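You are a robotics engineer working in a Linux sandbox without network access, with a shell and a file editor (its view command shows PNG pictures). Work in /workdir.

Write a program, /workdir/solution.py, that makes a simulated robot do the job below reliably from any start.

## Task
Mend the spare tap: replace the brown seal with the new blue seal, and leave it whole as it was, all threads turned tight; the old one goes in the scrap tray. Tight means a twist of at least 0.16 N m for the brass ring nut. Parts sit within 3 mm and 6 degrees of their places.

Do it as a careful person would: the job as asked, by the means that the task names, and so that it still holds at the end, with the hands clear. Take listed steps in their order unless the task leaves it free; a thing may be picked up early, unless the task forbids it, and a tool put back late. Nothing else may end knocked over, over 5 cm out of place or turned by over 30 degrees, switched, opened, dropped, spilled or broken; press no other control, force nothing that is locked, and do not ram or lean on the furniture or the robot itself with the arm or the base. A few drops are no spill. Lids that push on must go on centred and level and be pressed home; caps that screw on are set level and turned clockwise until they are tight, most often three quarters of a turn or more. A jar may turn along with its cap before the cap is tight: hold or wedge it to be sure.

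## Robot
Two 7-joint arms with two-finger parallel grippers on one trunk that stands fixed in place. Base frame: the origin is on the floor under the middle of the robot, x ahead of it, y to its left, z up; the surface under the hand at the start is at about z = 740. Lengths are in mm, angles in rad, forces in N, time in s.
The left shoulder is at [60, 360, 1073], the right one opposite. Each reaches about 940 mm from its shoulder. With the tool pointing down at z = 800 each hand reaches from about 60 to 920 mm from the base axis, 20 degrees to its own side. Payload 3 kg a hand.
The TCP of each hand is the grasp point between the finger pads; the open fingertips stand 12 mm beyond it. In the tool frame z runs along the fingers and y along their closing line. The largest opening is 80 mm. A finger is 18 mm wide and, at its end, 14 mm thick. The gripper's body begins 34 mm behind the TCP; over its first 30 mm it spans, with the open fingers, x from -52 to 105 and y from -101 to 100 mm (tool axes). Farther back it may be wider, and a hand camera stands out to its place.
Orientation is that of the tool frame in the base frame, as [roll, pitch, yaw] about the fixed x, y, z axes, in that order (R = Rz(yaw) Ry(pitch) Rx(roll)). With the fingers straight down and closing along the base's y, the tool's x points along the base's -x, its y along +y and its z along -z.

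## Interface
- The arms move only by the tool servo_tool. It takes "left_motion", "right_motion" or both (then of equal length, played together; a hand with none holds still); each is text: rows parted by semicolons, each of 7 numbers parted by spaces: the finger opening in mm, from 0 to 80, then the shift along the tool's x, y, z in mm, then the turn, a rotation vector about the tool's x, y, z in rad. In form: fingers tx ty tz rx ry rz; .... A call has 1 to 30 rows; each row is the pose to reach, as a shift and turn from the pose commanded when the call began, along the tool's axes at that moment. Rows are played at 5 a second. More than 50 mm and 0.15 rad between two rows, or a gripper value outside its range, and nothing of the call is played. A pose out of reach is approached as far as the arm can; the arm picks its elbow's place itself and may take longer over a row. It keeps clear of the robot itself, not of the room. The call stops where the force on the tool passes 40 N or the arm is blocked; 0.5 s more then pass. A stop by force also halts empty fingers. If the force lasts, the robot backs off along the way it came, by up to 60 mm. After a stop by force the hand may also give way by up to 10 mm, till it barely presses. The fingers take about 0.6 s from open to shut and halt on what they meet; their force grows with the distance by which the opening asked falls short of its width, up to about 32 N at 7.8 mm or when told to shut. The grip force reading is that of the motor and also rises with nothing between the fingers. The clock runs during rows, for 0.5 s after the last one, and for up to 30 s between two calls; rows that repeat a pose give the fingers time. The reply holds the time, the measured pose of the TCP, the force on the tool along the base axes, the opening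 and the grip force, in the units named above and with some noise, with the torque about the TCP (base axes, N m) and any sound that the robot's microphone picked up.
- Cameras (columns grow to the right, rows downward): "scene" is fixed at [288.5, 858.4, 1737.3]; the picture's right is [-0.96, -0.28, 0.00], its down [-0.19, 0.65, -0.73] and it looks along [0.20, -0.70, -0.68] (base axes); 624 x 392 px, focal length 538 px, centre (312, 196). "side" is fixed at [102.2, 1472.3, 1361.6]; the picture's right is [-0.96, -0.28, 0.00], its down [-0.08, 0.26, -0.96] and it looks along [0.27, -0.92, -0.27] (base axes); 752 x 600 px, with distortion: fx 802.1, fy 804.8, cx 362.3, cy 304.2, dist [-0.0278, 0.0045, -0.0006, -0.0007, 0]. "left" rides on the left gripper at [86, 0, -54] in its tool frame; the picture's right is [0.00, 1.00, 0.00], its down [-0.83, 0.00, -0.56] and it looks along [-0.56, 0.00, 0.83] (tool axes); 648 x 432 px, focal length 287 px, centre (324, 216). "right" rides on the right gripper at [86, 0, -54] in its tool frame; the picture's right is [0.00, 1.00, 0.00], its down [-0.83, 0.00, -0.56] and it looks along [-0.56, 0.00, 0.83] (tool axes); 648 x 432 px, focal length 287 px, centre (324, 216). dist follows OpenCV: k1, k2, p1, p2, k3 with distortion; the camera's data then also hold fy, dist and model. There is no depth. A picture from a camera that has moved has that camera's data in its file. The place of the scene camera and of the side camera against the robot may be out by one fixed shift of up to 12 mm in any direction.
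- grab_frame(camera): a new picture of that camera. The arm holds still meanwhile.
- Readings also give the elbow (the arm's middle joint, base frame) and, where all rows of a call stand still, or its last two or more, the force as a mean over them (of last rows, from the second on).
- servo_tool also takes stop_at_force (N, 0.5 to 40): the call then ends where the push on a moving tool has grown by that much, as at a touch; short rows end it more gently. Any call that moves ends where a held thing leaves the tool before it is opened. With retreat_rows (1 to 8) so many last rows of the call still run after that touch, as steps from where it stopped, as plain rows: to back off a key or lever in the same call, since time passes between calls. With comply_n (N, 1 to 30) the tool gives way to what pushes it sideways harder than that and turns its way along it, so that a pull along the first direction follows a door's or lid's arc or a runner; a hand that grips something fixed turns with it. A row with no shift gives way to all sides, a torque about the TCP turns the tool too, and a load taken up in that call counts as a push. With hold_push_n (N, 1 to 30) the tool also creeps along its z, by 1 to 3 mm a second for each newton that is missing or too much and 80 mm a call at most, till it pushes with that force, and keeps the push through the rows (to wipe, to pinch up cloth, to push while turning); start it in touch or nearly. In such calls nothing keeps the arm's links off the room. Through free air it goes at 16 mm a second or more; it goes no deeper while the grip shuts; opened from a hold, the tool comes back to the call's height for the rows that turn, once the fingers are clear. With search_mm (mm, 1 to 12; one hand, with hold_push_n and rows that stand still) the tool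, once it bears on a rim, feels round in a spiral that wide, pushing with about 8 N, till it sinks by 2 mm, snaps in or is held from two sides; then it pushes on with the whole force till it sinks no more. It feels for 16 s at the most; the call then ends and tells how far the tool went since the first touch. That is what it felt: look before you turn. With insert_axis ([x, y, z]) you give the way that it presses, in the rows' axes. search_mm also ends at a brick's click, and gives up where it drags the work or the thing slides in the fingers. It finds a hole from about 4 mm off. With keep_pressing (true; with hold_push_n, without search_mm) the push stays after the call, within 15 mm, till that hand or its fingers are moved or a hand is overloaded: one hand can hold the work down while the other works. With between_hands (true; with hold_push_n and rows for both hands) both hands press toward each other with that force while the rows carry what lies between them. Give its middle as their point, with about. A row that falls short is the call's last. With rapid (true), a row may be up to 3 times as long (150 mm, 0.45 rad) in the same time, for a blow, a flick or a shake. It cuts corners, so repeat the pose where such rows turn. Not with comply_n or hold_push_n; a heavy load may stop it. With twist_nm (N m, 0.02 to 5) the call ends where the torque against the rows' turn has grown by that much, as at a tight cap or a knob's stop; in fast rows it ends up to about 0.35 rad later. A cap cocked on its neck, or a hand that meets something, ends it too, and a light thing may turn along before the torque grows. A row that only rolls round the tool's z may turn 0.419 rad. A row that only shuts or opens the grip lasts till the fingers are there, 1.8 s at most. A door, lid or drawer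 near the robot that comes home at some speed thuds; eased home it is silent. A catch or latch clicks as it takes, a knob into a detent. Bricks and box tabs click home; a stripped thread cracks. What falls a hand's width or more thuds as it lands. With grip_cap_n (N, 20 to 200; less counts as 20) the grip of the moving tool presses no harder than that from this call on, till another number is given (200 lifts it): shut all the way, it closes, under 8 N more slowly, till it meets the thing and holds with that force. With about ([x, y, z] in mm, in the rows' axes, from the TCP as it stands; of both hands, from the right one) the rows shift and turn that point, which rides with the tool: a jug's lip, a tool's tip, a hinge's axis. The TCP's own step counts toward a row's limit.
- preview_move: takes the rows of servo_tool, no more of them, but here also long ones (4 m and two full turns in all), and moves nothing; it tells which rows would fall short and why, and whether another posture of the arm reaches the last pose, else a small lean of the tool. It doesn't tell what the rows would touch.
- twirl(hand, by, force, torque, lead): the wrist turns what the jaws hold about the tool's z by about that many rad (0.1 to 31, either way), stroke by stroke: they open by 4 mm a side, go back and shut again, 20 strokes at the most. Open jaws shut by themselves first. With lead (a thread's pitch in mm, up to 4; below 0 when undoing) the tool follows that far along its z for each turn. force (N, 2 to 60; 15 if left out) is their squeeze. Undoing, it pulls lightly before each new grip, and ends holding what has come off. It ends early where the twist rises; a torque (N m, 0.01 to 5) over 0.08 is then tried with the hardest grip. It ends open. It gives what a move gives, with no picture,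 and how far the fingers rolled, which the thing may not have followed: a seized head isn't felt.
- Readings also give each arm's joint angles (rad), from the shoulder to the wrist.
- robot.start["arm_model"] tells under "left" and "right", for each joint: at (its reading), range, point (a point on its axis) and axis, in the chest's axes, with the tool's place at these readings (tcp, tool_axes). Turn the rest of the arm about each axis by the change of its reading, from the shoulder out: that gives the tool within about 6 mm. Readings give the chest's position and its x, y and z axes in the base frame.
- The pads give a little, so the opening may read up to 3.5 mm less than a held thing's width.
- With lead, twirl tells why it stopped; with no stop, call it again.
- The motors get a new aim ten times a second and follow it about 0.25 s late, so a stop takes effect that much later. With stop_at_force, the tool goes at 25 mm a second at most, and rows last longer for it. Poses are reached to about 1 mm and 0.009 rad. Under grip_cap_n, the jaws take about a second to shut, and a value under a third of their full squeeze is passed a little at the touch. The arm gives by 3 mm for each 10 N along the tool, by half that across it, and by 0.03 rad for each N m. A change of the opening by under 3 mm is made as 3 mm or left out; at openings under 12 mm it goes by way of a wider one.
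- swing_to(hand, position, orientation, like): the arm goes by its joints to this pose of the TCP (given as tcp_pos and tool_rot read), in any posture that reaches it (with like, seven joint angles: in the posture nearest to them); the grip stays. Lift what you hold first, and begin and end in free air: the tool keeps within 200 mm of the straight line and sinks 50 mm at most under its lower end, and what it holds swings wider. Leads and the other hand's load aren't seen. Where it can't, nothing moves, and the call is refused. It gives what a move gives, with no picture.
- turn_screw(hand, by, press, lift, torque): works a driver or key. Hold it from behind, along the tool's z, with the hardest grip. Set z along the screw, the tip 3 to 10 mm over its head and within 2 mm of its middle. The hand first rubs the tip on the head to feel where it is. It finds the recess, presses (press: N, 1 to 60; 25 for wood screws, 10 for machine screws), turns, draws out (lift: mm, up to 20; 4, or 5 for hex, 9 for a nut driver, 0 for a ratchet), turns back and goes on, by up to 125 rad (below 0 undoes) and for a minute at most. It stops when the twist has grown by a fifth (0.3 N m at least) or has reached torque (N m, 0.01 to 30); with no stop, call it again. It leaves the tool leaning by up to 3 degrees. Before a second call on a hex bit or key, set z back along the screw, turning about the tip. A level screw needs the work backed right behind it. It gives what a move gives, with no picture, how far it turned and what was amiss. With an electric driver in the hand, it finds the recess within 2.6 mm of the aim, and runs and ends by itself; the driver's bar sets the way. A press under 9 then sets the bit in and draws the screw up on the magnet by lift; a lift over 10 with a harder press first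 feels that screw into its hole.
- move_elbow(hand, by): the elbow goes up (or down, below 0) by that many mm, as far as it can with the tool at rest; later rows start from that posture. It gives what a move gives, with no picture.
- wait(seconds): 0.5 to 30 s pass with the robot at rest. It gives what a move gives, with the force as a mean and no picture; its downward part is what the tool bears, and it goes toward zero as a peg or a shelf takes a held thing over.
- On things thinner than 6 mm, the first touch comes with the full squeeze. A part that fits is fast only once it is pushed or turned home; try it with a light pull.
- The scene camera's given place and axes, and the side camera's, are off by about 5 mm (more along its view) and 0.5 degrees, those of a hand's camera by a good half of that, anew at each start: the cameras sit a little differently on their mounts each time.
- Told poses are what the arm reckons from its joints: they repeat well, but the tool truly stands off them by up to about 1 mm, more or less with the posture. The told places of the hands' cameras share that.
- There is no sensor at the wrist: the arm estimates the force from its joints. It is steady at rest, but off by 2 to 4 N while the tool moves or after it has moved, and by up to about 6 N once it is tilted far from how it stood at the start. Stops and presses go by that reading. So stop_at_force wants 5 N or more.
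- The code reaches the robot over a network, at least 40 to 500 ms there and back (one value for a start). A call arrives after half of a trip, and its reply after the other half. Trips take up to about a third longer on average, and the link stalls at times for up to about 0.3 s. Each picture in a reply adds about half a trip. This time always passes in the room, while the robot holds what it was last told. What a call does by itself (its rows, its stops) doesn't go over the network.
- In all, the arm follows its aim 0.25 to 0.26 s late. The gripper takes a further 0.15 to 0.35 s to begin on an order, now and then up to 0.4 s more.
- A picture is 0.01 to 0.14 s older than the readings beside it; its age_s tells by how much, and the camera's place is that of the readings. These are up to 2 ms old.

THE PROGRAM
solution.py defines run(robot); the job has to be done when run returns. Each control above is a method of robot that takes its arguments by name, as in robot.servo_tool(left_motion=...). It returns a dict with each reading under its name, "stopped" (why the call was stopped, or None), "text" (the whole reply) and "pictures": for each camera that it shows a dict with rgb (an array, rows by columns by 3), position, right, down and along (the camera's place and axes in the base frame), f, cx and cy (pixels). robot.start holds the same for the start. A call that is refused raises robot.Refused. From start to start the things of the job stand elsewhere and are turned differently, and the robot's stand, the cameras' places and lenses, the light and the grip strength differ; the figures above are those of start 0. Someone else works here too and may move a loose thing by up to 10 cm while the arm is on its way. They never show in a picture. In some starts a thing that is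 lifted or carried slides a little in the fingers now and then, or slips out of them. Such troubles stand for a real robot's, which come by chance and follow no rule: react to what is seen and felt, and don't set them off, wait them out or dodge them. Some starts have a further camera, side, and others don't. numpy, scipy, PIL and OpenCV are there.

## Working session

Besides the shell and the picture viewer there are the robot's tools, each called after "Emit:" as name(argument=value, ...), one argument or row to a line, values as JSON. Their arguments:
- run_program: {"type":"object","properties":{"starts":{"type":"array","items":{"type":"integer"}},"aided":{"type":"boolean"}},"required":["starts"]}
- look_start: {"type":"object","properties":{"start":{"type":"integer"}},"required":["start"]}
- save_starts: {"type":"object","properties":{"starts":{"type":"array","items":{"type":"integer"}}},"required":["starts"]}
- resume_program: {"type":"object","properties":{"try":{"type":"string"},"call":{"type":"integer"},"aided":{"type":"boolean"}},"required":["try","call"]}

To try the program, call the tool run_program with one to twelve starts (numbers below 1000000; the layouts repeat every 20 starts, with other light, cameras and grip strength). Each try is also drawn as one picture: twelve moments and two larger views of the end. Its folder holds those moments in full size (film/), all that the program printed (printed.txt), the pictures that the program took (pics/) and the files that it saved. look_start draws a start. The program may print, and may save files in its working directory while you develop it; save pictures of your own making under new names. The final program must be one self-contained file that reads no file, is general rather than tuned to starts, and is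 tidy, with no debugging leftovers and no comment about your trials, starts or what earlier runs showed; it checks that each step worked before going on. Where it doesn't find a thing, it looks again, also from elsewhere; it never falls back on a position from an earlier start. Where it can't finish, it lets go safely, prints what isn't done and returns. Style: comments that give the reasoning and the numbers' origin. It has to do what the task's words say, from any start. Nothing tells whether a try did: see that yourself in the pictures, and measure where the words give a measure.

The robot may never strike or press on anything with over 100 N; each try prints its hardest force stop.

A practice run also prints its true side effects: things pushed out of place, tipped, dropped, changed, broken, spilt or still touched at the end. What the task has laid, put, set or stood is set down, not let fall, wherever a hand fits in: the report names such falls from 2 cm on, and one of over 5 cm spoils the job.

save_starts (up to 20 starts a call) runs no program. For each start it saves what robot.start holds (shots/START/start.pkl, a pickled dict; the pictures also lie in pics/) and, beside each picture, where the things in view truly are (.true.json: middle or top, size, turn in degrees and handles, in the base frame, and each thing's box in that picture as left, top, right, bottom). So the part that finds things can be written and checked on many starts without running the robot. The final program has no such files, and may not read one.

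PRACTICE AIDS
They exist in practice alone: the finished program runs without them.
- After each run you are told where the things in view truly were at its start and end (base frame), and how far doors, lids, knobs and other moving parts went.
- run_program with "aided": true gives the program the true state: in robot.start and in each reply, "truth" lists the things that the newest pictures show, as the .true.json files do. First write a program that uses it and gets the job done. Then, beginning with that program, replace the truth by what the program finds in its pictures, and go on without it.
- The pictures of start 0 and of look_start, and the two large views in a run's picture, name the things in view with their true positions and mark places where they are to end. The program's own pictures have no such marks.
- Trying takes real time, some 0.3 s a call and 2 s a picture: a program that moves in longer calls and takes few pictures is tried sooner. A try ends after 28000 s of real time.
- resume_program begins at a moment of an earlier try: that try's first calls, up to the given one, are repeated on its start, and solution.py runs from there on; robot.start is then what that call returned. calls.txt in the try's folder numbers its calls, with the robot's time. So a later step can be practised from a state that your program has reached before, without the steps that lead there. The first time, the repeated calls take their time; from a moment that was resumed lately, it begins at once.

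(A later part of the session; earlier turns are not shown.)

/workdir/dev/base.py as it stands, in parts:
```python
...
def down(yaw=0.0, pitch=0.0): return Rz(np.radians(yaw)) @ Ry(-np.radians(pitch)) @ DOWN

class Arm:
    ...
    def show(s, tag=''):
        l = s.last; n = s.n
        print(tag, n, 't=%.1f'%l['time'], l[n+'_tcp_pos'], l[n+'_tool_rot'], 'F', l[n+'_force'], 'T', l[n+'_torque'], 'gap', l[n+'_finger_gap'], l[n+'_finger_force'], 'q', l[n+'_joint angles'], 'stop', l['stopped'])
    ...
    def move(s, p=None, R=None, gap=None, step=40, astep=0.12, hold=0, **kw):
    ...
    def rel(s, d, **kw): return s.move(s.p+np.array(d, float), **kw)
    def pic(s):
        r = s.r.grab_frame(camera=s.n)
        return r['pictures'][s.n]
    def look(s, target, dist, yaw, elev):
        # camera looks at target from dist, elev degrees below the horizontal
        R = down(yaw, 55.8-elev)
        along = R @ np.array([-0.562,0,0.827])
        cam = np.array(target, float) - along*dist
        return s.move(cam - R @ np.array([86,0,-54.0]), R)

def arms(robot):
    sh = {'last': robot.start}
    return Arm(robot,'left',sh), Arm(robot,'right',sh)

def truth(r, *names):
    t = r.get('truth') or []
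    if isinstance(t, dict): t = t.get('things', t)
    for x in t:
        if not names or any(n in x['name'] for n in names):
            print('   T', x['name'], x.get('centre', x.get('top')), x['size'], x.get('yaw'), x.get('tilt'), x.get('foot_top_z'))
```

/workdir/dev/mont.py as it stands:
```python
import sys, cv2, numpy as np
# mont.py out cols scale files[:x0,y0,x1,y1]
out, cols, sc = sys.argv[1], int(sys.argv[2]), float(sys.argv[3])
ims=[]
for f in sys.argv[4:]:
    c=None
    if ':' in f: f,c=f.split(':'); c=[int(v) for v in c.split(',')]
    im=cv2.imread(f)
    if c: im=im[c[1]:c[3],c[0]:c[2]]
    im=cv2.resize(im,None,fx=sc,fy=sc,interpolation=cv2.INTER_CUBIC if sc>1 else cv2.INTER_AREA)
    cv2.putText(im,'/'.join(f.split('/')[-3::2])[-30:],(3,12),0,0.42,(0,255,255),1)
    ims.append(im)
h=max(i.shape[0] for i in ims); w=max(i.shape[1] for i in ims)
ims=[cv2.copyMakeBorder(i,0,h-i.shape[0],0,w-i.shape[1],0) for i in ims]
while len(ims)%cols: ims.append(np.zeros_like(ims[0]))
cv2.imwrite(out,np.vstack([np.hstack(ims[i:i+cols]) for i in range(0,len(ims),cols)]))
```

Emit:
resume_program(
  try="003_start0",
  call=22,
  aided=true,
)

```text
start 0: the program ran to its end; ended at 59 s after 20 calls; force stops 0; side effects: mt dome is still touched; picture: runs/004_start0/film.png
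truly, at the start (base frame, mm): foot gasket middle [685.0, 0.0, 777.0], turned -90.0 degrees; foot flange middle [685.0, 0.0, 785.0], turned -90.0 degrees; blue seal middle [459.0, 18.0, 756.0], turned -104.0 degrees; swivel spout middle [621.0, 45.0, 839.0], turned 145.0 degrees; slip ring middle [685.0, 1.0, 840.0], turned -90.0 degrees; dome cover middle [685.0, 0.0, 856.0], turned -90.0 degrees; chrome handle middle [685.0, -37.0, 887.0], turned -90.0 degrees; brown seal middle [685.0, 0.0, 795.0], turned -90.0 degrees; scrap top [680.0, 161.0, 744.0], turned 17.0 degrees; ring rest middle [476.0, 86.0, 746.0], turned -104.0 degrees; scrap tray middle [680.0, 161.0, 751.0], turned 17.0 degrees; blue knob middle [575.0, 490.0, 753.0], turned -90.0 degrees; swan neck spout middle [675.0, 480.0, 810.0], turned -90.0 degrees; clear housing middle [565.0, 580.0, 804.0], turned -90.0 degrees
truly, at the end (base frame, mm): foot gasket middle [685.0, 0.0, 777.0], turned -90.0 degrees; foot flange middle [685.0, 0.0, 785.0], turned -90.0 degrees; blue seal middle [459.0, 18.0, 756.0], turned -104.0 degrees; swivel spout middle [620.0, 45.0, 839.0], turned 145.0 degrees; slip ring middle [685.0, 1.0, 840.0], turned -90.0 degrees; valve cartridge middle [685.0, 0.0, 853.0], turned -90.0 degrees; brass ring nut middle [685.0, 0.0, 852.0], turned -90.0 degrees; dome cover middle [684.0, 1.0, 924.0], turned -90.0 degrees; chrome handle middle [480.0, -287.0, 758.0], turned -90.0 degrees; brown seal middle [685.0, 0.0, 795.0], turned -90.0 degrees; scrap top [680.0, 161.0, 744.0], turned 17.0 degrees; scrap tray middle [680.0, 161.0, 751.0], turned 17.0 degrees; leaflet middle [929.0, 0.0, 873.0], turned -90.0 degrees; ring rest middle [476.0, 86.0, 746.0], turned -104.0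 degrees; swan neck spout middle [675.0, 480.0, 810.0], turned -90.0 degrees; blue knob middle [575.0, 490.0, 753.0], turned -90.0 degrees
set right t=36.1 [480.2, -250.1, 758.4] [-3.14, -0.002, -1.573] F [-0.3, 1.7, 1.1] T [-0.2, -0.08, 0.1] gap 37.6 32.0 q [0.108, 0.412, 0.099, 2.562, -0.244, 0.171, -1.129] stop stopped in row 5 (right hand): the force on the tool changed by as much as was asked; the commanded pose now lies on the row's line, as far along as the tool got
   T chrome handle [480.0, -287.0, 758.0] [113.0, 38.0, 36.0] -90.0 0 [740.0, 776.0]
grip right t=49.3 [685.0, 0.1, 859.6] [3.138, 0.007, -1.564] F [-0.7, 0.3, 0.7] T [-0.12, -0.04, 0.06] gap 56.2 31.6 q [0.302, 0.803, 0.283, 1.454, -0.246, 0.92, -0.927] stop None
pull right t=51.2 [685.0, 0.1, 859.6] [3.138, 0.005, -1.564] F [-0.1, 0.6, -4.5] T [-0.1, -0.09, 0.06] gap 56.2 31.7 q [0.302, 0.803, 0.283, 1.454, -0.246, 0.92, -0.927] stop None
pull right t=52.6 [685.2, 0.1, 864.0] [3.138, 0.007, -1.564] F [0.8, 0.0, -0.6] T [-0.11, 0.02, -0.06] gap 56.2 32.2 q [0.3, 0.796, 0.283, 1.454, -0.244, 0.927, -0.927] stop None
pull right t=54.0 [685.2, -0.2, 865.2] [3.138, 0.007, -1.564] F [1.0, -0.3, -0.6] T [-0.1, 0.05, -0.05] gap 56.2 31.6 q [0.3, 0.794, 0.284, 1.454, -0.243, 0.929, -0.929] stop None
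pull right t=55.4 [685.3, -0.2, 867.2] [3.138, 0.007, -1.564] F [0.9, -0.7, -0.7] T [-0.03, -0.03, -0.1] gap 56.2 31.5 q [0.3, 0.791, 0.284, 1.454, -0.243, 0.932, -0.929] stop None
 right t=57.6 [684.5, 0.4, 928.2] [3.138, 0.007, -1.564] F [-1.0, 0.7, -0.8] T [-0.06, -0.13, -0.06] gap 56.2 31.7 q [0.29, 0.703, 0.304, 1.44, -0.22, 1.031, -0.939] stop None
   T valve cartridge [685.0, 0.0, 853.0] [28.0, 28.0, 60.0] -90.0 0 [823.0, 883.0]
   T brass ring nut [685.0, 0.0, 852.0] [50.0, 50.0, 17.0] -90.0 0 [844.0, 861.0]
   T dome cover [684.0, 1.0, 924.0] [57.0, 57.0, 24.0] -90.0 0 [912.0, 936.0]
```

```bash
cd /workdir; cat > dev/e4.py <<'EOF'
def run(robot):
    L, R = arms(robot); R.gap=0
    R.move([560,-330,930], down(90))
    R.move([560,-330,766], down(90))
    R.move([560,-330,746], down(90), stop_at_force=5, step=5); R.show('set')
    R.move(gap=80, hold=2); R.rel([0,0,80]); r=robot.grab_frame(camera='right'); truth(r,'dome')
    R.move([560,-150,950], down(90))
    R.move([685,0,950], down(90), gap=70); R.pic()
    R.move([685,0,859], down(90), step=15); R.pic(); R.show()
    r = robot.twirl(hand='right', by=-20, force=20, torque=1.0, lead=-2); R.sh['last']=r; print(r['text']); R.show('tw')
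    R.pic(); r=robot.grab_frame(camera='left'); truth(r, 'slip','nut','cartr','spout')
EOF
cat dev/base.py dev/e4.py > solution.py
```

```text
(no output)
```

Emit:
resume_program(
  try="004_start0",
  call=42,
  aided=true,
)

```text
start 0: the program ran to its end; ended at 149 s after 14 calls; force stops 0; side effects: none; picture: runs/005_start0/film.png
truly, at the start (base frame, mm): foot gasket middle [685.0, 0.0, 777.0], turned -90.0 degrees; foot flange middle [685.0, 0.0, 785.0], turned -90.0 degrees; blue seal middle [459.0, 18.0, 756.0], turned -104.0 degrees; swivel spout middle [621.0, 45.0, 839.0], turned 145.0 degrees; slip ring middle [685.0, 1.0, 840.0], turned -90.0 degrees; dome cover middle [685.0, 0.0, 856.0], turned -90.0 degrees; chrome handle middle [685.0, -37.0, 887.0], turned -90.0 degrees; brown seal middle [685.0, 0.0, 795.0], turned -90.0 degrees; scrap top [680.0, 161.0, 744.0], turned 17.0 degrees; ring rest middle [476.0, 86.0, 746.0], turned -104.0 degrees; scrap tray middle [680.0, 161.0, 751.0], turned 17.0 degrees; blue knob middle [575.0, 490.0, 753.0], turned -90.0 degrees; swan neck spout middle [675.0, 480.0, 810.0], turned -90.0 degrees; clear housing middle [565.0, 580.0, 804.0], turned -90.0 degrees
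truly, at the end (base frame, mm): foot gasket middle [685.0, 0.0, 777.0], turned -90.0 degrees; foot flange middle [685.0, 0.0, 785.0], turned -90.0 degrees; blue seal middle [459.0, 18.0, 756.0], turned -104.0 degrees; swivel spout middle [619.0, 44.0, 838.0], turned 146.0 degrees; slip ring middle [685.0, 1.0, 840.0], turned -80.0 degrees; valve cartridge middle [685.0, 0.0, 853.0], turned -90.0 degrees; brass ring nut middle [685.0, 0.0, 856.0], turned 49.0 degrees; dome cover middle [559.0, -329.0, 752.0], turned -90.0 degrees; chrome handle middle [480.0, -287.0, 758.0], turned -90.0 degrees; brown seal middle [685.0, 0.0, 795.0], turned -90.0 degrees; scrap top [680.0, 161.0, 744.0], turned 17.0 degrees; scrap tray middle [680.0, 161.0, 751.0], turned 17.0 degrees; leaflet middle [929.0, 0.0, 873.0], turned -90.0 degrees; ring rest middle [476.0, 86.0, 746.0], turned -104.0 degrees; swan neck spout middle [675.0, 480.0, 810.0], turned -90.0 degrees; blue knob middle [575.0, 490.0, 753.0], turned -90.0 degrees
set right t=64.7 [559.6, -329.5, 755.6] [3.142, -0.002, -1.571] F [0.1, 0.8, 0.4] T [-0.23, 0.15, 0.05] gap 56.2 31.9 q [-0.096, 0.517, 0.124, 2.344, -0.218, 0.291, -1.349] stop stopped in row 4 (right hand): the force on the tool changed by as much as was asked; the commanded pose now lies on the row's line, as far along as the tool got
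   T dome cover [559.0, -329.0, 752.0] [57.0, 57.0, 24.0] -90.0 0 [740.0, 764.0]
 right t=74.5 [685.1, 0.9, 859.9] [-3.134, 0.005, -1.564] F [0.3, -0.2, 0.3] T [-0.19, 0.04, -0.03] gap 70.0 0.0 q [0.281, 0.805, 0.311, 1.459, -0.281, 0.913, -0.904] stop None
time: 147.6
left_tcp_pos: [633.4, 198.3, 986.1]
left_tool_rot: [-3.138, 0.585, 1.838]
left_force: [2.6, 0.9, 1.4]
left_mean force: [2.67, 0.9, 1.3]
left_torque: [-0.06, 0.42, -0.37]
left_finger_gap: 80.0
left_finger_force: 0.1
left_joint angles: [0.168, 0.171, 0.016, 2.154, 0.841, 0.73, -1.742]
left_elbow: [193.0, 336.1, 1370.0]
right_tcp_pos: [685.2, 0.7, 864.7]
right_tool_rot: [-3.142, -0.007, 1.054]
right_force: [0.8, 0.5, -0.7]
right_mean force: [0.77, 0.5, -0.75]
right_torque: [-0.14, 0.06, 0.05]
right_finger_gap: 74.8
right_finger_force: 0.1
right_joint angles: [-0.007, 0.929, 0.719, 1.433, -0.66, 1.023, -3.341]
right_elbow: [351.1, -308.0, 1212.9]
chest position: [-0.1, -0.2, 1073.1]
chest axes: [[1.0, 0.0, 0.0], [0.0, 1.0, 0.0], [0.0, 0.0, 1.0]]
fingers rolled: -15.184
strokes: 6
tw right t=147.6 [685.2, 0.7, 864.7] [-3.142, -0.007, 1.054] F [0.8, 0.5, -0.7] T [-0.14, 0.06, 0.05] gap 74.8 0.1 q [-0.007, 0.929, 0.719, 1.433, -0.66, 1.023, -3.341] stop None
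   T swivel spout [619.0, 44.0, 838.0] [207.0, 51.0, 83.0] 146.0 2 [793.0, 884.0]
   T slip ring [685.0, 1.0, 840.0] [51.0, 51.0, 8.0] -80.0 2 [834.0, 845.0]
   T valve cartridge [685.0, 0.0, 853.0] [28.0, 28.0, 60.0] -90.0 0 [823.0, 883.0]
   T brass ring nut [685.0, 0.0, 856.0] [50.0, 50.0, 17.0] 49.0 0 [847.0, 864.0]
   T swan neck spout [675.0, 480.0, 810.0] [83.0, 32.0, 141.0] -90.0 0 [740.0, 881.0]
```

```bash
cd /workdir; cat runs/005_start0/calls.txt | tail -5; ls runs/004_start0/pics/*.png runs/005_start0/pics/*.png | xargs -n1 basename | tr '\n' ' '; python3 dev/mont.py pics/a.png 3 1 $(ls runs/004_start0/pics/*.png | tail -6)  $(ls runs/005_start0/pics/*.png | tail -5)
```

```text
52 74.5 s servo_tool
53 74.8 s grab_frame
54 147.6 s twirl
55 147.9 s grab_frame
56 148.3 s grab_frame
027_left.png 035_right.png 039_right.png 041_right.png 044_right.png 051_right.png 052_left.png 054_left.png 061_right.png 065_right.png 067_right.png 070_right.png 071_left.png 
```

View /workdir/pics/a.png

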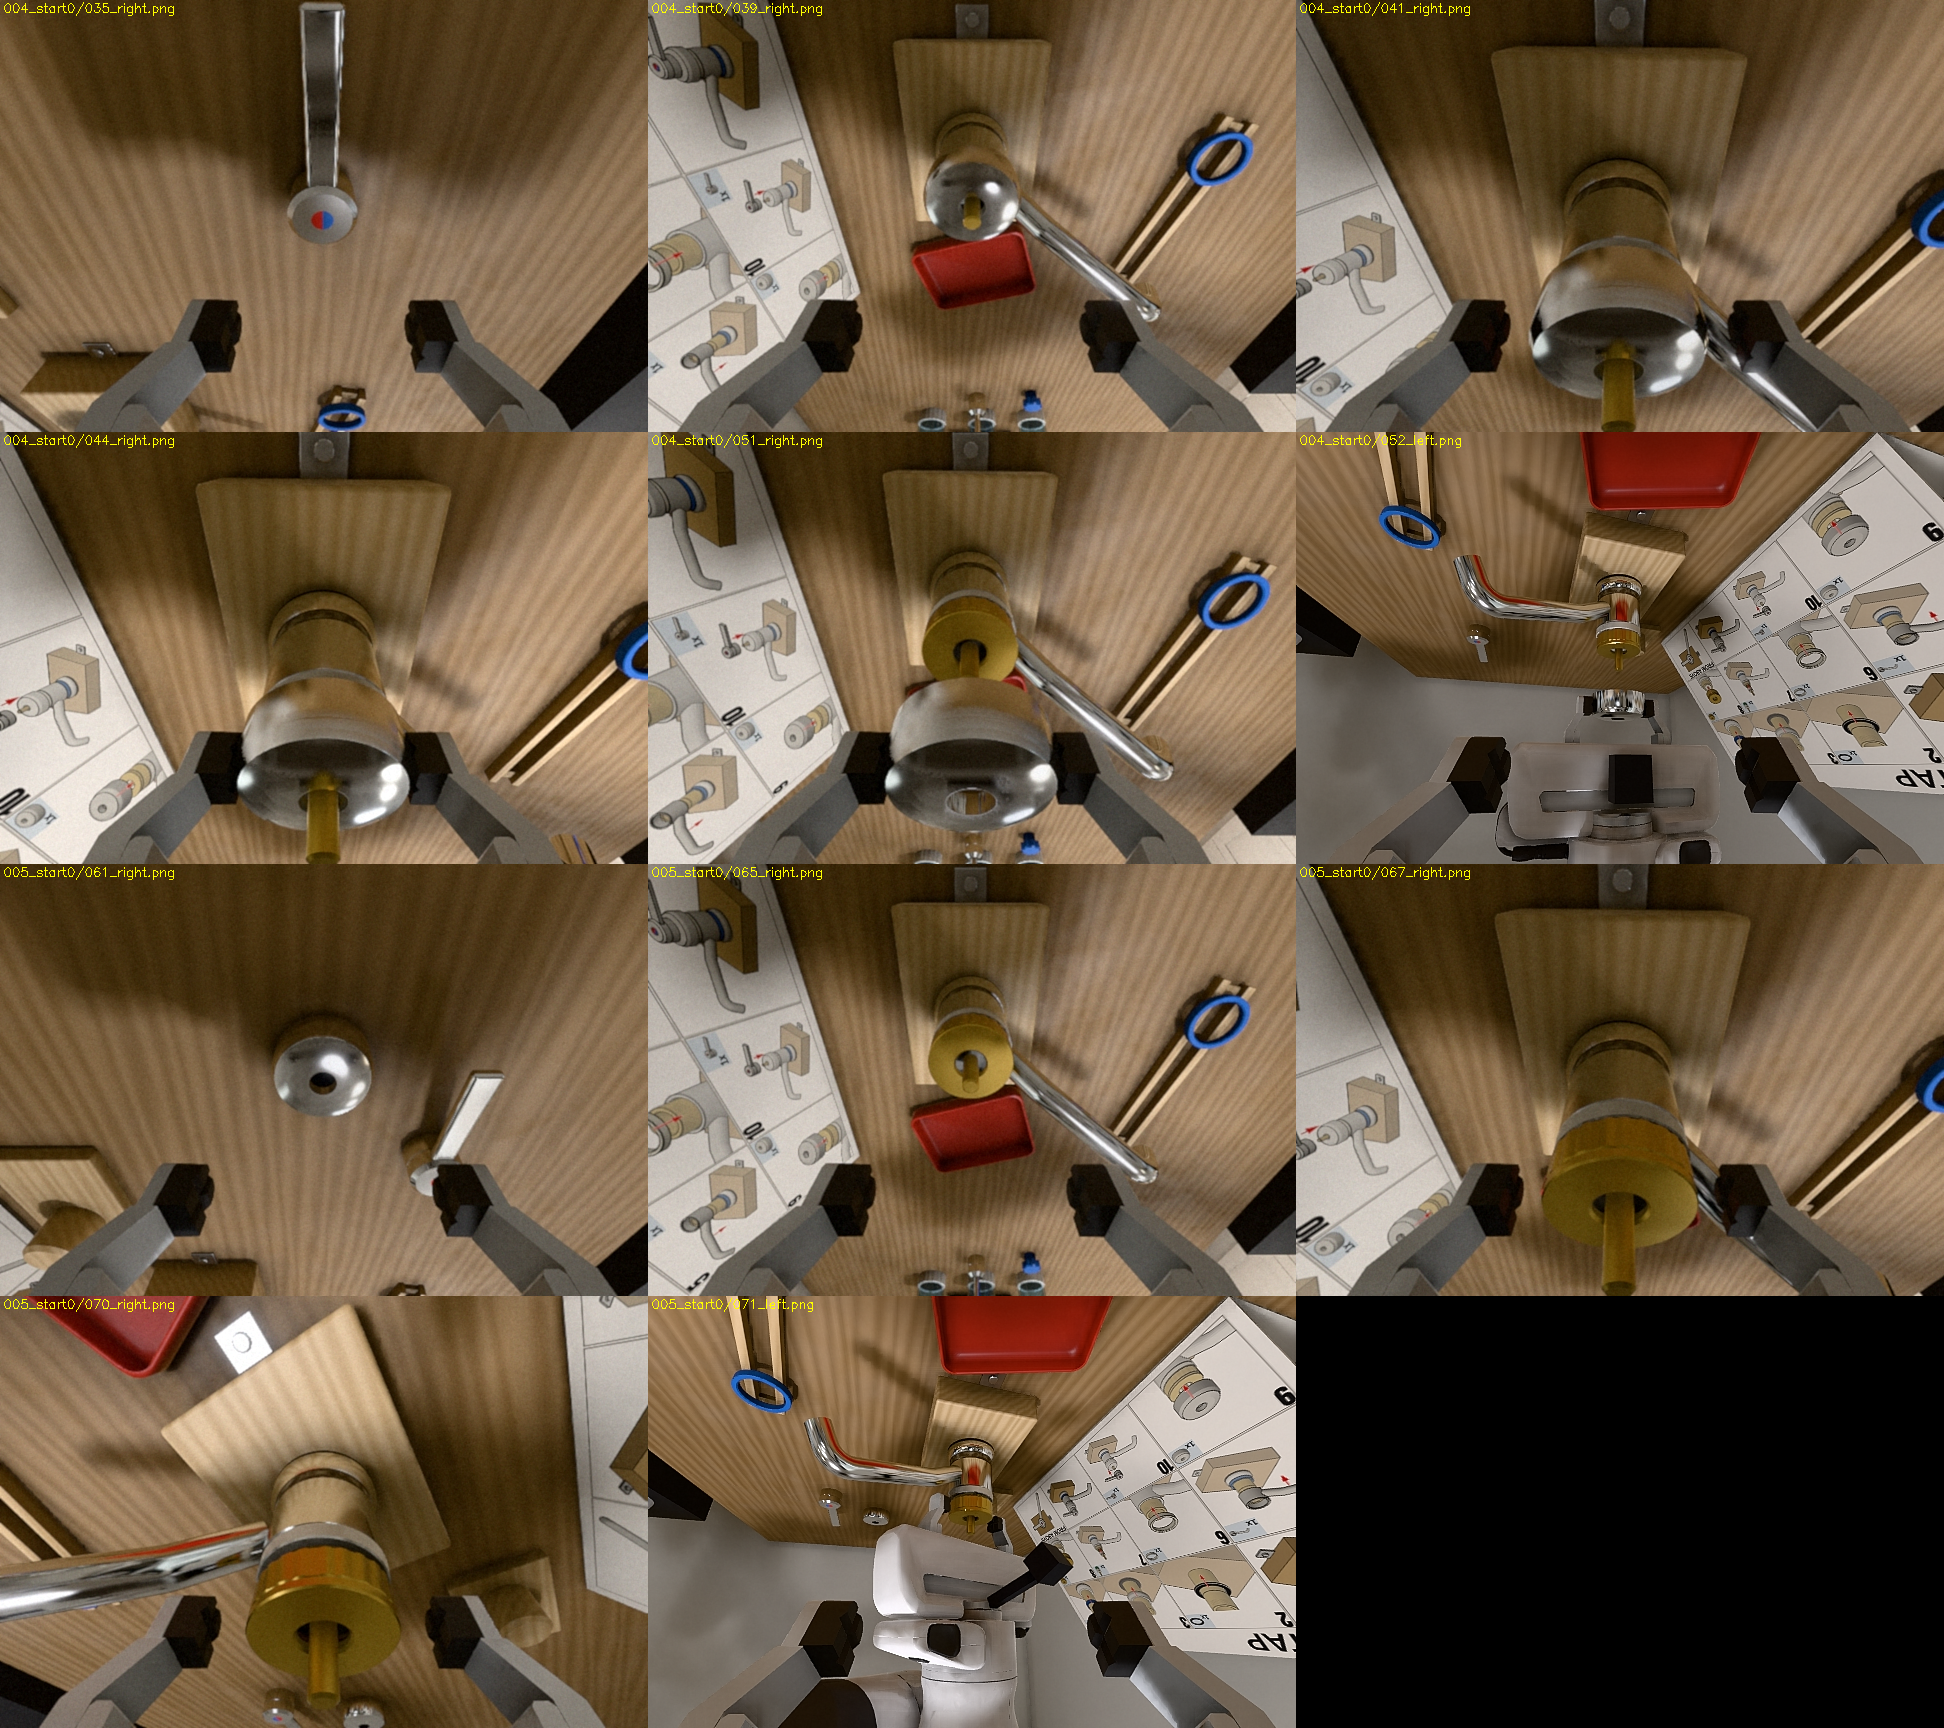

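```bash
cd /workdir; cat > dev/e5.py <<'EOF'
def run(robot):
    L, R = arms(robot); R.gap=70
    R.move([685,0,863], down(60)); R.show()
    for k in range(3):
        r = robot.twirl(hand='right', by=-20, force=20, lead=-1.5); R.sh['last']=r; print([l for l in r['text'].split('\n') if not l.startswith(('left','right','chest'))]); R.show('tw')
        R.pic(); r=robot.grab_frame(camera='left'); truth(r, 'slip','nut','cartr','swivel')
        if r['right_finger_gap']<55: break
EOF
cat dev/base.py dev/e5.py > solution.py
```

```text
(no output)
```

Emit:
resume_program(
  try="005_start0",
  call=56,
  aided=true,
)

```text
start 0: the program crashed; ended at 184 s after 4 calls; force stops 0; side effects: mt nut is still touched; picture: runs/006_start0/film.png
truly, at the start (base frame, mm): foot gasket middle [685.0, 0.0, 777.0], turned -90.0 degrees; foot flange middle [685.0, 0.0, 785.0], turned -90.0 degrees; blue seal middle [459.0, 18.0, 756.0], turned -104.0 degrees; swivel spout middle [621.0, 45.0, 839.0], turned 145.0 degrees; slip ring middle [685.0, 1.0, 840.0], turned -90.0 degrees; dome cover middle [685.0, 0.0, 856.0], turned -90.0 degrees; chrome handle middle [685.0, -37.0, 887.0], turned -90.0 degrees; brown seal middle [685.0, 0.0, 795.0], turned -90.0 degrees; scrap top [680.0, 161.0, 744.0], turned 17.0 degrees; ring rest middle [476.0, 86.0, 746.0], turned -104.0 degrees; scrap tray middle [680.0, 161.0, 751.0], turned 17.0 degrees; blue knob middle [575.0, 490.0, 753.0], turned -90.0 degrees; swan neck spout middle [675.0, 480.0, 810.0], turned -90.0 degrees; clear housing middle [565.0, 580.0, 804.0], turned -90.0 degrees
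truly, at the end (base frame, mm): foot gasket middle [685.0, 0.0, 777.0], turned -90.0 degrees; foot flange middle [685.0, 0.0, 785.0], turned -90.0 degrees; blue seal middle [459.0, 18.0, 756.0], turned -104.0 degrees; swivel spout middle [619.0, 44.0, 838.0], turned 146.0 degrees; slip ring middle [685.0, 1.0, 840.0], turned -80.0 degrees; valve cartridge middle [685.0, 0.0, 853.0], turned -90.0 degrees; brass ring nut middle [685.0, 0.0, 862.0], turned 29.0 degrees; dome cover middle [559.0, -329.0, 752.0], turned -90.0 degrees; chrome handle middle [480.0, -287.0, 758.0], turned -90.0 degrees; brown seal middle [685.0, 0.0, 795.0], turned -90.0 degrees; scrap top [680.0, 161.0, 744.0], turned 17.0 degrees; scrap tray middle [680.0, 161.0, 751.0], turned 17.0 degrees; leaflet middle [929.0, 0.0, 873.0], turned -90.0 degrees; ring rest middle [476.0, 86.0, 746.0], turned -104.0 degrees; swan neck spout middle [675.0, 480.0, 810.0], turned -90.0 degrees; blue knob middle [575.0, 490.0, 753.0], turned -90.0 degrees
 right t=150.4 [685.2, 0.9, 864.5] [3.138, -0.007, 1.567] F [1.1, 0.8, -1.2] T [-0.18, 0.14, 0.0] gap 70.0 0.1 q [-0.29, 1.417, 1.401, 1.379, -1.386, 1.428, -3.646] stop None
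['time: 182.6', 'fingers rolled: -5.934', 'strokes: 3', 'stopped: it has come off its thread and is still held']
tw right t=182.6 [685.0, 0.4, 869.7] [-3.135, -0.003, 1.215] F [-0.1, -0.4, -0.6] T [0.02, -0.1, 0.0] gap 49.4 18.7 q [-0.194, 1.133, 1.07, 1.395, -1.007, 1.208, -3.375] stop it has come off its thread and is still held
   T swivel spout [619.0, 44.0, 838.0] [207.0, 51.0, 83.0] 146.0 2 [793.0, 884.0]
   T slip ring [685.0, 1.0, 840.0] [51.0, 51.0, 8.0] -80.0 2 [834.0, 845.0]
   T valve cartridge [685.0, 0.0, 853.0] [28.0, 28.0, 60.0] -90.0 0 [823.0, 883.0]
   T brass ring nut [685.0, 0.0, 862.0] [50.0, 50.0, 17.0] 29.0 0 [853.0, 870.0]
Traceback (most recent call last):
  File "solution.py", line 67, in run
    if r['right_finger_gap']<55: break
       ~^^^^^^^^^^^^^^^^^^^^
KeyError: 'right_finger_gap'
```

```bash
cd /workdir; cat > dev/e6.py <<'EOF'
def run(robot):
    L, R = arms(robot); R.gap=0
    R.move(gap=0, hold=1); R.show()
    R.rel([0,0,50], step=10); R.show()
    R.move([685,0,930], down(170)); R.move([685,0,930], down(90)); R.show(); R.pic()
    R.move([560,-230,930], down(90))
    R.move([560,-230,766], down(90))
    R.move([560,-230,746], down(90), stop_at_force=5, step=5); R.show('set')
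    R.move(gap=80, hold=2); R.rel([0,0,80]); r=robot.grab_frame(camera='right'); truth(r,'nut'); print(r.keys())
    R.move([560,-150,950], down(90))
    R.move([685,0,950], down(55), gap=70); R.pic()
    R.move([685,0,900], down(55), gap=70); R.pic()
    R.move([685,0,851], down(55), step=5, stop_at_force=6); R.pic(); R.show(); L.pic()
    R.move(gap=0, hold=3); R.show('grip'); R.pic()
    R.rel([0,0,20], step=3); R.show()
    R.rel([0,0,40], step=10); R.show()
    R.pic(); r=robot.grab_frame(camera='left'); truth(r, 'slip','nut','cartr','swivel')
EOF
cat dev/base.py dev/e6.py > solution.py
```

```text
(no output)
```

Emit:
resume_program(
  try="006_start0",
  call=58,
  aided=true,
)

```text
start 0: the program ran to its end; ended at 219 s after 25 calls; force stops 0; side effects: mt slip is still touched; picture: runs/007_start0/film.png
truly, at the start (base frame, mm): foot gasket middle [685.0, 0.0, 777.0], turned -90.0 degrees; foot flange middle [685.0, 0.0, 785.0], turned -90.0 degrees; blue seal middle [459.0, 18.0, 756.0], turned -104.0 degrees; swivel spout middle [621.0, 45.0, 839.0], turned 145.0 degrees; slip ring middle [685.0, 1.0, 840.0], turned -90.0 degrees; dome cover middle [685.0, 0.0, 856.0], turned -90.0 degrees; chrome handle middle [685.0, -37.0, 887.0], turned -90.0 degrees; brown seal middle [685.0, 0.0, 795.0], turned -90.0 degrees; scrap top [680.0, 161.0, 744.0], turned 17.0 degrees; ring rest middle [476.0, 86.0, 746.0], turned -104.0 degrees; scrap tray middle [680.0, 161.0, 751.0], turned 17.0 degrees; blue knob middle [575.0, 490.0, 753.0], turned -90.0 degrees; swan neck spout middle [675.0, 480.0, 810.0], turned -90.0 degrees; clear housing middle [565.0, 580.0, 804.0], turned -90.0 degrees
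truly, at the end (base frame, mm): foot gasket middle [685.0, 0.0, 777.0], turned -90.0 degrees; foot flange middle [685.0, 0.0, 785.0], turned -90.0 degrees; blue seal middle [459.0, 18.0, 756.0], turned -104.0 degrees; swivel spout middle [620.0, 45.0, 838.0], turned 146.0 degrees; slip ring middle [685.0, -1.0, 900.0], turned -81.0 degrees; valve cartridge middle [685.0, 0.0, 853.0], turned -90.0 degrees; brass ring nut middle [560.0, -229.0, 748.0], turned -131.0 degrees; dome cover middle [559.0, -329.0, 752.0], turned -90.0 degrees; chrome handle middle [480.0, -287.0, 758.0], turned -90.0 degrees; brown seal middle [685.0, 0.0, 795.0], turned -90.0 degrees; scrap top [680.0, 161.0, 744.0], turned 17.0 degrees; scrap tray middle [680.0, 161.0, 751.0], turned 17.0 degrees; leaflet middle [929.0, 0.0, 873.0], turned -90.0 degrees; ring rest middle [476.0, 86.0, 746.0], turned -104.0 degrees; swan neck spout middle [675.0, 480.0, 810.0], turned -90.0 degrees; blue knob middle [575.0, 490.0, 753.0], turned -90.0 degrees
 right t=183.8 [685.3, 0.6, 869.6] [-3.135, -0.003, 1.215] F [-0.1, -0.4, -0.6] T [0.02, -0.11, -0.02] gap 49.2 30.9 q [-0.194, 1.133, 1.07, 1.395, -1.007, 1.208, -3.375] stop None
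 right t=185.6 [685.0, 0.3, 919.5] [-3.135, -0.003, 1.213] F [1.5, 1.1, 0.0] T [-0.23, 0.18, -0.05] gap 49.2 31.6 q [-0.206, 1.065, 1.11, 1.386, -0.953, 1.271, -3.393] stop None
 right t=192.2 [685.0, -0.8, 930.0] [3.138, 0.002, -1.568] F [1.1, 1.7, -0.1] T [-0.1, 0.03, 0.04] gap 49.2 31.3 q [-0.031, 0.841, 0.77, 1.414, -0.606, 1.131, -0.747] stop None
set right t=198.5 [561.2, -230.4, 755.9] [-3.14, 0.002, -1.569] F [1.0, 0.6, -0.1] T [-0.08, 0.08, 0.04] gap 49.2 31.7 q [-0.421, 0.663, 0.579, 2.232, -0.836, 0.469, -0.74] stop stopped in row 5 (right hand): the force on the tool changed by as much as was asked; the commanded pose now lies on the row's line, as far along as the tool got
   T brass ring nut [560.0, -229.0, 748.0] [50.0, 50.0, 17.0] -131.0 0 [740.0, 757.0]
dict_keys(['stopped', 'text', 'taken', 'truth', 'pictures'])
 right t=210.7 [685.2, -0.1, 854.3] [3.142, 0.005, -2.178] F [0.1, 1.9, 1.2] T [-0.27, 0.09, 0.05] gap 70.0 0.1 q [0.058, 0.904, 0.62, 1.436, -0.579, 0.981, -0.145] stop stopped in row 10 (right hand): the force on the tool changed by as much as was asked; the commanded pose now lies on the row's line, as far along as the tool got
grip right t=213.7 [684.9, 0.1, 854.3] [-3.133, -0.002, -2.187] F [0.3, 1.9, 0.2] T [-0.22, 0.07, 0.02] gap 49.6 32.1 q [0.065, 0.902, 0.613, 1.435, -0.581, 0.986, -0.133] stop None
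 right t=216.3 [685.3, -0.0, 874.5] [-3.133, -0.002, -2.187] F [0.8, 0.7, -0.9] T [-0.16, 0.07, -0.12] gap 49.6 32.1 q [0.058, 0.871, 0.625, 1.438, -0.565, 1.014, -0.141] stop None
 right t=218.0 [685.0, -0.4, 914.8] [-3.133, -0.002, -2.187] F [0.9, 1.2, 0.0] T [-0.08, 0.09, -0.03] gap 49.6 32.1 q [0.047, 0.812, 0.646, 1.431, -0.531, 1.072, -0.159] stop None
   T swivel spout [620.0, 45.0, 838.0] [207.0, 51.0, 83.0] 146.0 2 [792.0, 884.0]
   T slip ring [685.0, -1.0, 900.0] [51.0, 51.0, 8.0] -81.0 3 [895.0, 906.0]
   T valve cartridge [685.0, 0.0, 853.0] [28.0, 28.0, 60.0] -90.0 0 [823.0, 883.0]
   T brass ring nut [560.0, -229.0, 748.0] [50.0, 50.0, 17.0] -131.0 0 [740.0, 757.0]
```

```bash
cd /workdir; python3 dev/mont.py pics/a.png 3 1 $(ls runs/007_start0/pics/*.png | tail -9)
```

```text
(no output)
```

View /workdir/pics/a.png

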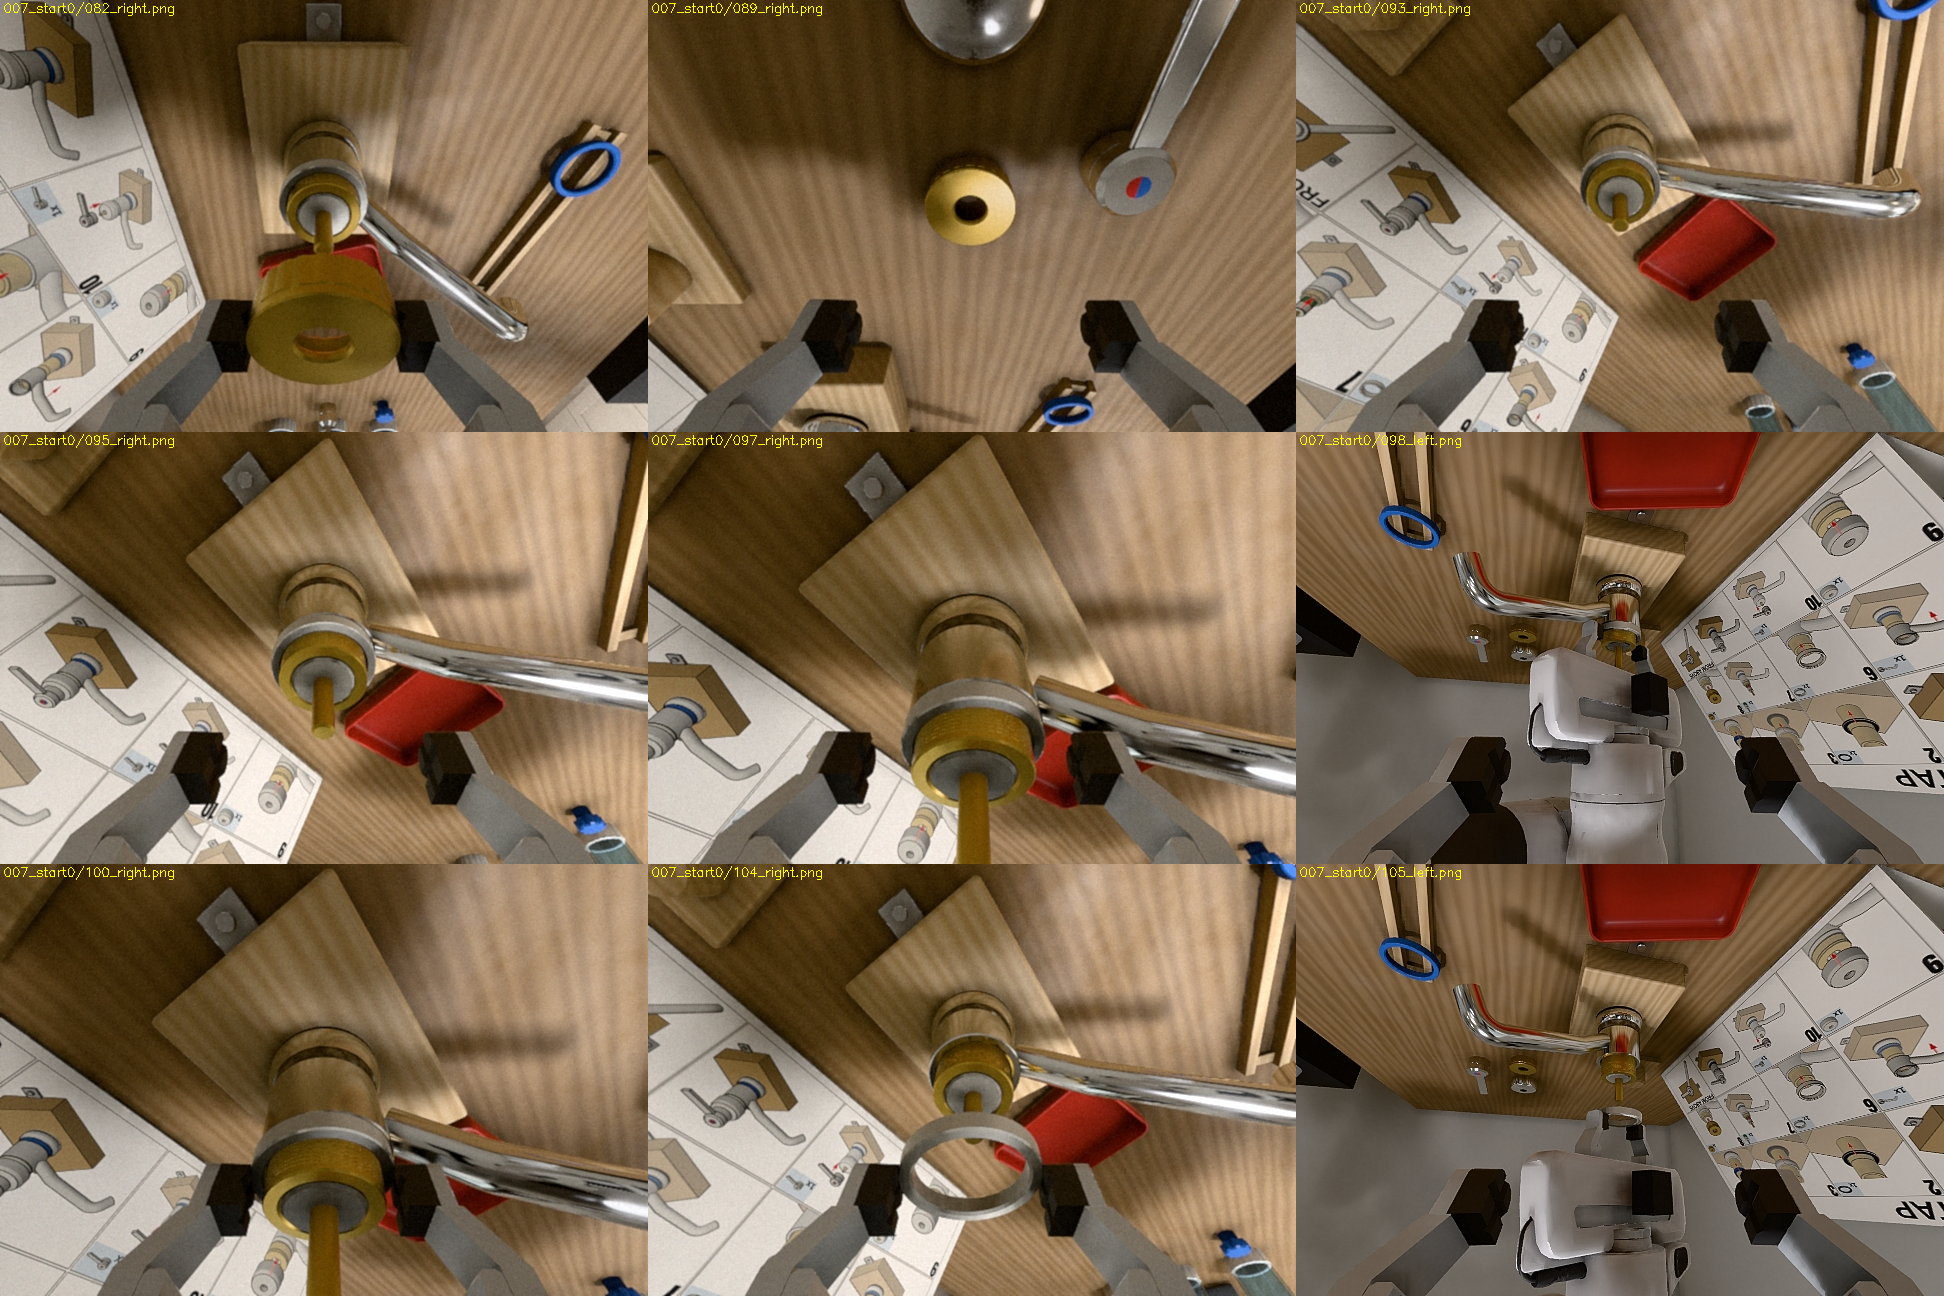

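```bash
cd /workdir; cat > dev/e7.py <<'EOF'
def run(robot):
    L, R = arms(robot); R.gap=0
    R.move([480,-140,930], down(90))
    R.move([480,-140,766], down(90))
    R.move([480,-140,746], down(90), stop_at_force=5, step=5); R.show('set')
    R.move(gap=80, hold=2); R.rel([0,0,80]); r=robot.grab_frame(camera='right'); truth(r,'slip')
    R.move([560,-150,1000], down(0)); R.pic()
    L.move([560,330,1100], down(-90))
    L.look([540,-150,1060], 330, -90, 0); L.show(); R.show(); L.pic()
    R.move([560,-150,1000], down(90), gap=50); R.show(); L.pic()
    R.move([700,-170,950], down(90), gap=80); R.show(); R.pic()
    R.move([700,-170,900], down(0), gap=80); R.show(); R.pic()
    R.move([640,-170,950], down(0), gap=80); R.show(); R.pic()
EOF
cat dev/base.py dev/e7.py > solution.py
```

```text
(no output)
```

Emit:
resume_program(
  try="007_start0",
  call=83,
  aided=true,
)

```text
start 0: the program ran to its end; ended at 250 s after 19 calls; force stops 0; side effects: none; picture: runs/008_start0/film.png
truly, at the start (base frame, mm): foot gasket middle [685.0, 0.0, 777.0], turned -90.0 degrees; foot flange middle [685.0, 0.0, 785.0], turned -90.0 degrees; blue seal middle [459.0, 18.0, 756.0], turned -104.0 degrees; swivel spout middle [621.0, 45.0, 839.0], turned 145.0 degrees; slip ring middle [685.0, 1.0, 840.0], turned -90.0 degrees; dome cover middle [685.0, 0.0, 856.0], turned -90.0 degrees; chrome handle middle [685.0, -37.0, 887.0], turned -90.0 degrees; brown seal middle [685.0, 0.0, 795.0], turned -90.0 degrees; scrap top [680.0, 161.0, 744.0], turned 17.0 degrees; ring rest middle [476.0, 86.0, 746.0], turned -104.0 degrees; scrap tray middle [680.0, 161.0, 751.0], turned 17.0 degrees; blue knob middle [575.0, 490.0, 753.0], turned -90.0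 degrees; swan neck spout middle [675.0, 480.0, 810.0], turned -90.0 degrees; clear housing middle [565.0, 580.0, 804.0], turned -90.0 degrees
truly, at the end (base frame, mm): foot gasket middle [685.0, 0.0, 777.0], turned -90.0 degrees; foot flange middle [685.0, 0.0, 785.0], turned -90.0 degrees; blue seal middle [459.0, 18.0, 756.0], turned -104.0 degrees; swivel spout middle [620.0, 45.0, 838.0], turned 146.0 degrees; slip ring middle [480.0, -140.0, 744.0], turned -46.0 degrees; valve cartridge middle [685.0, 0.0, 853.0], turned -90.0 degrees; brass ring nut middle [560.0, -229.0, 748.0], turned -131.0 degrees; dome cover middle [559.0, -329.0, 752.0], turned -90.0 degrees; chrome handle middle [480.0, -287.0, 758.0], turned -90.0 degrees; brown seal middle [685.0, 0.0, 795.0], turned -90.0 degrees; scrap top [680.0, 161.0, 744.0], turned 17.0 degrees; leaflet middle [929.0, 0.0, 873.0], turned -90.0 degrees; ring rest middle [476.0, 86.0, 746.0], turned -104.0 degrees; scrap tray middle [680.0, 161.0, 751.0], turned 17.0 degrees
set right t=224.7 [480.8, -140.2, 757.8] [-3.14, 0.0, -1.571] F [0.9, 0.1, 1.1] T [-0.07, 0.07, 0.02] gap 49.6 31.7 q [-0.227, 0.586, 0.576, 2.37, -0.887, 0.401, -0.456] stop stopped in row 3 (right hand): the force on the tool changed by as much as was asked; the commanded pose now lies on the row's line, as far along as the tool got
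   T slip ring [480.0, -140.0, 744.0] [51.0, 51.0, 8.0] -46.0 0 [740.0, 748.0]
 left t=236.8 [538.8, 87.0, 1100.8] [-3.14, 0.965, 1.567] F [3.9, 0.7, 1.5] T [0.24, 0.55, -0.72] gap 80.0 0.1 q [0.339, -0.093, -0.042, 2.262, 1.164, 1.025, -1.962] stop None
 right t=236.8 [560.7, -150.2, 999.9] [3.141, -0.003, -3.142] F [0.6, 0.6, 1.0] T [-0.14, 0.02, -0.02] gap 79.6 0.0 q [-0.393, 0.099, 0.801, 2.176, -0.089, 0.902, 0.461] stop None
 right t=240.9 [560.0, -150.2, 999.7] [3.138, 0.0, -1.567] F [0.6, 0.1, -0.4] T [-0.01, 0.19, 0.0] gap 49.6 0.1 q [-0.539, 0.115, 0.951, 2.176, -0.119, 0.904, -1.091] stop None
 right t=243.0 [700.5, -169.9, 951.0] [3.138, 0.002, -1.572] F [0.4, 1.1, 2.4] T [-0.07, 0.14, -0.06] gap 79.6 0.1 q [-0.335, 0.621, 0.745, 1.686, -0.476, 1.028, -0.998] stop None
 right t=247.2 [699.8, -170.5, 899.7] [-3.138, 0.009, 3.135] F [1.5, 1.3, 0.2] T [-0.09, 0.25, -0.02] gap 79.6 0.1 q [-0.093, 0.599, 0.435, 1.735, -0.323, 0.871, 0.492] stop None
 right t=248.9 [640.4, -170.6, 949.8] [3.14, 0.0, -3.14] F [1.6, 1.2, 0.3] T [-0.18, 0.15, 0.0] gap 79.6 0.0 q [-0.155, 0.363, 0.501, 1.96, -0.223, 0.869, 0.461] stop None
```

```bash
cd /workdir; ls runs/008_start0/pics/*.png; cat > dev/cam.py <<'EOF'
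import numpy as np, json, cv2
def load(f):
    c=json.load(open(f.replace('.png','.json')))
    c={k:(np.array(v) if isinstance(v,list) else v) for k,v in c.items()}
    c['rgb']=cv2.imread(f)[:,:,::-1].copy()
    return c
def proj(c,P):
    d=np.asarray(P,float)-c['position']
    z=d@c['along']
    return np.stack([c['cx']+c['f']*(d@c['right'])/z, c['cy']+c['f']*(d@c['down'])/z],-1)
def ray(c,u,v):
    return c['along']+c['right']*(u-c['cx'])/c['f']+c['down']*(v-c['cy'])/c['f']
def onz(c,u,v,z):
    r=ray(c,u,v); return c['position']+r*(z-c['position'][2])/r[2]
def tri(obs):
    A=np.zeros((3,3)); b=np.zeros(3)
    for c,u,v in obs:
        r=ray(c,u,v); r/=np.linalg.norm(r); M=np.eye(3)-np.outer(r,r); A+=M; b+=M@c['position']
    return np.linalg.solve(A,b)
def plane_view(c,o,ex,ey,xr,yr,s,grid=10,lab=20):
    xs=np.arange(xr[0],xr[1],1/s); ys=np.arange(yr[0],yr[1],1/s)
    X,Y=np.meshgrid(xs,ys)
    uv=proj(c,np.array(o,float)+X[...,None]*np.array(ex)+Y[...,None]*np.array(ey)).astype(np.float32)-0.5
    im=cv2.remap(c['rgb'][:,:,::-1].copy(),uv[...,0],uv[...,1],cv2.INTER_CUBIC)
    ov=im.copy()
    if grid:
        for x in range(int(np.ceil(xr[0]/grid))*grid,int(xr[1]),grid):
            cv2.line(ov,(int((x-xr[0])*s),0),(int((x-xr[0])*s),im.shape[0]),(0,255,0) if x else (0,0,255),1)
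        for y in range(int(np.ceil(yr[0]/grid))*grid,int(yr[1]),grid):
            cv2.line(ov,(0,int((y-yr[0])*s)),(im.shape[1],int((y-yr[0])*s)),(0,255,0) if y else (0,0,255),1)
        im=cv2.addWeighted(im,0.75,ov,0.25,0)
        for x in range(int(np.ceil(xr[0]/lab))*lab,int(xr[1]),lab): cv2.putText(im,str(x),(int((x-xr[0])*s)-8,12),0,0.4,(0,255,255),1)
        for y in range(int(np.ceil(yr[0]/lab))*lab,int(yr[1]),lab): cv2.putText(im,str(y),(0,int((y-yr[0])*s)+4),0,0.4,(0,255,255),1)
    return im
EOF
python3 - <<'EOF'
import sys; sys.path.insert(0,'dev')
from cam import *
import glob
fs=sorted(glob.glob('runs/008_start0/pics/*left.png'))[-2:]
a=plane_view(load(fs[0]),[560.7,-150.2,999.9],[-1,0,0],[0,0,-1],(-100,130),(-200,30),3.5)
b=plane_view(load(fs[1]),[560,-150.2,999.7],[-1,0,0],[0,0,-1],(-120,120),(-200,30),3.5)
cv2.imwrite('pics/a.png',np.hstack([a,b]))
EOF
```

```text
runs/008_start0/pics/106_left.png
runs/008_start0/pics/112_right.png
runs/008_start0/pics/115_right.png
runs/008_start0/pics/118_left.png
runs/008_start0/pics/121_left.png
runs/008_start0/pics/123_right.png
runs/008_start0/pics/125_right.png
runs/008_start0/pics/127_right.png
```

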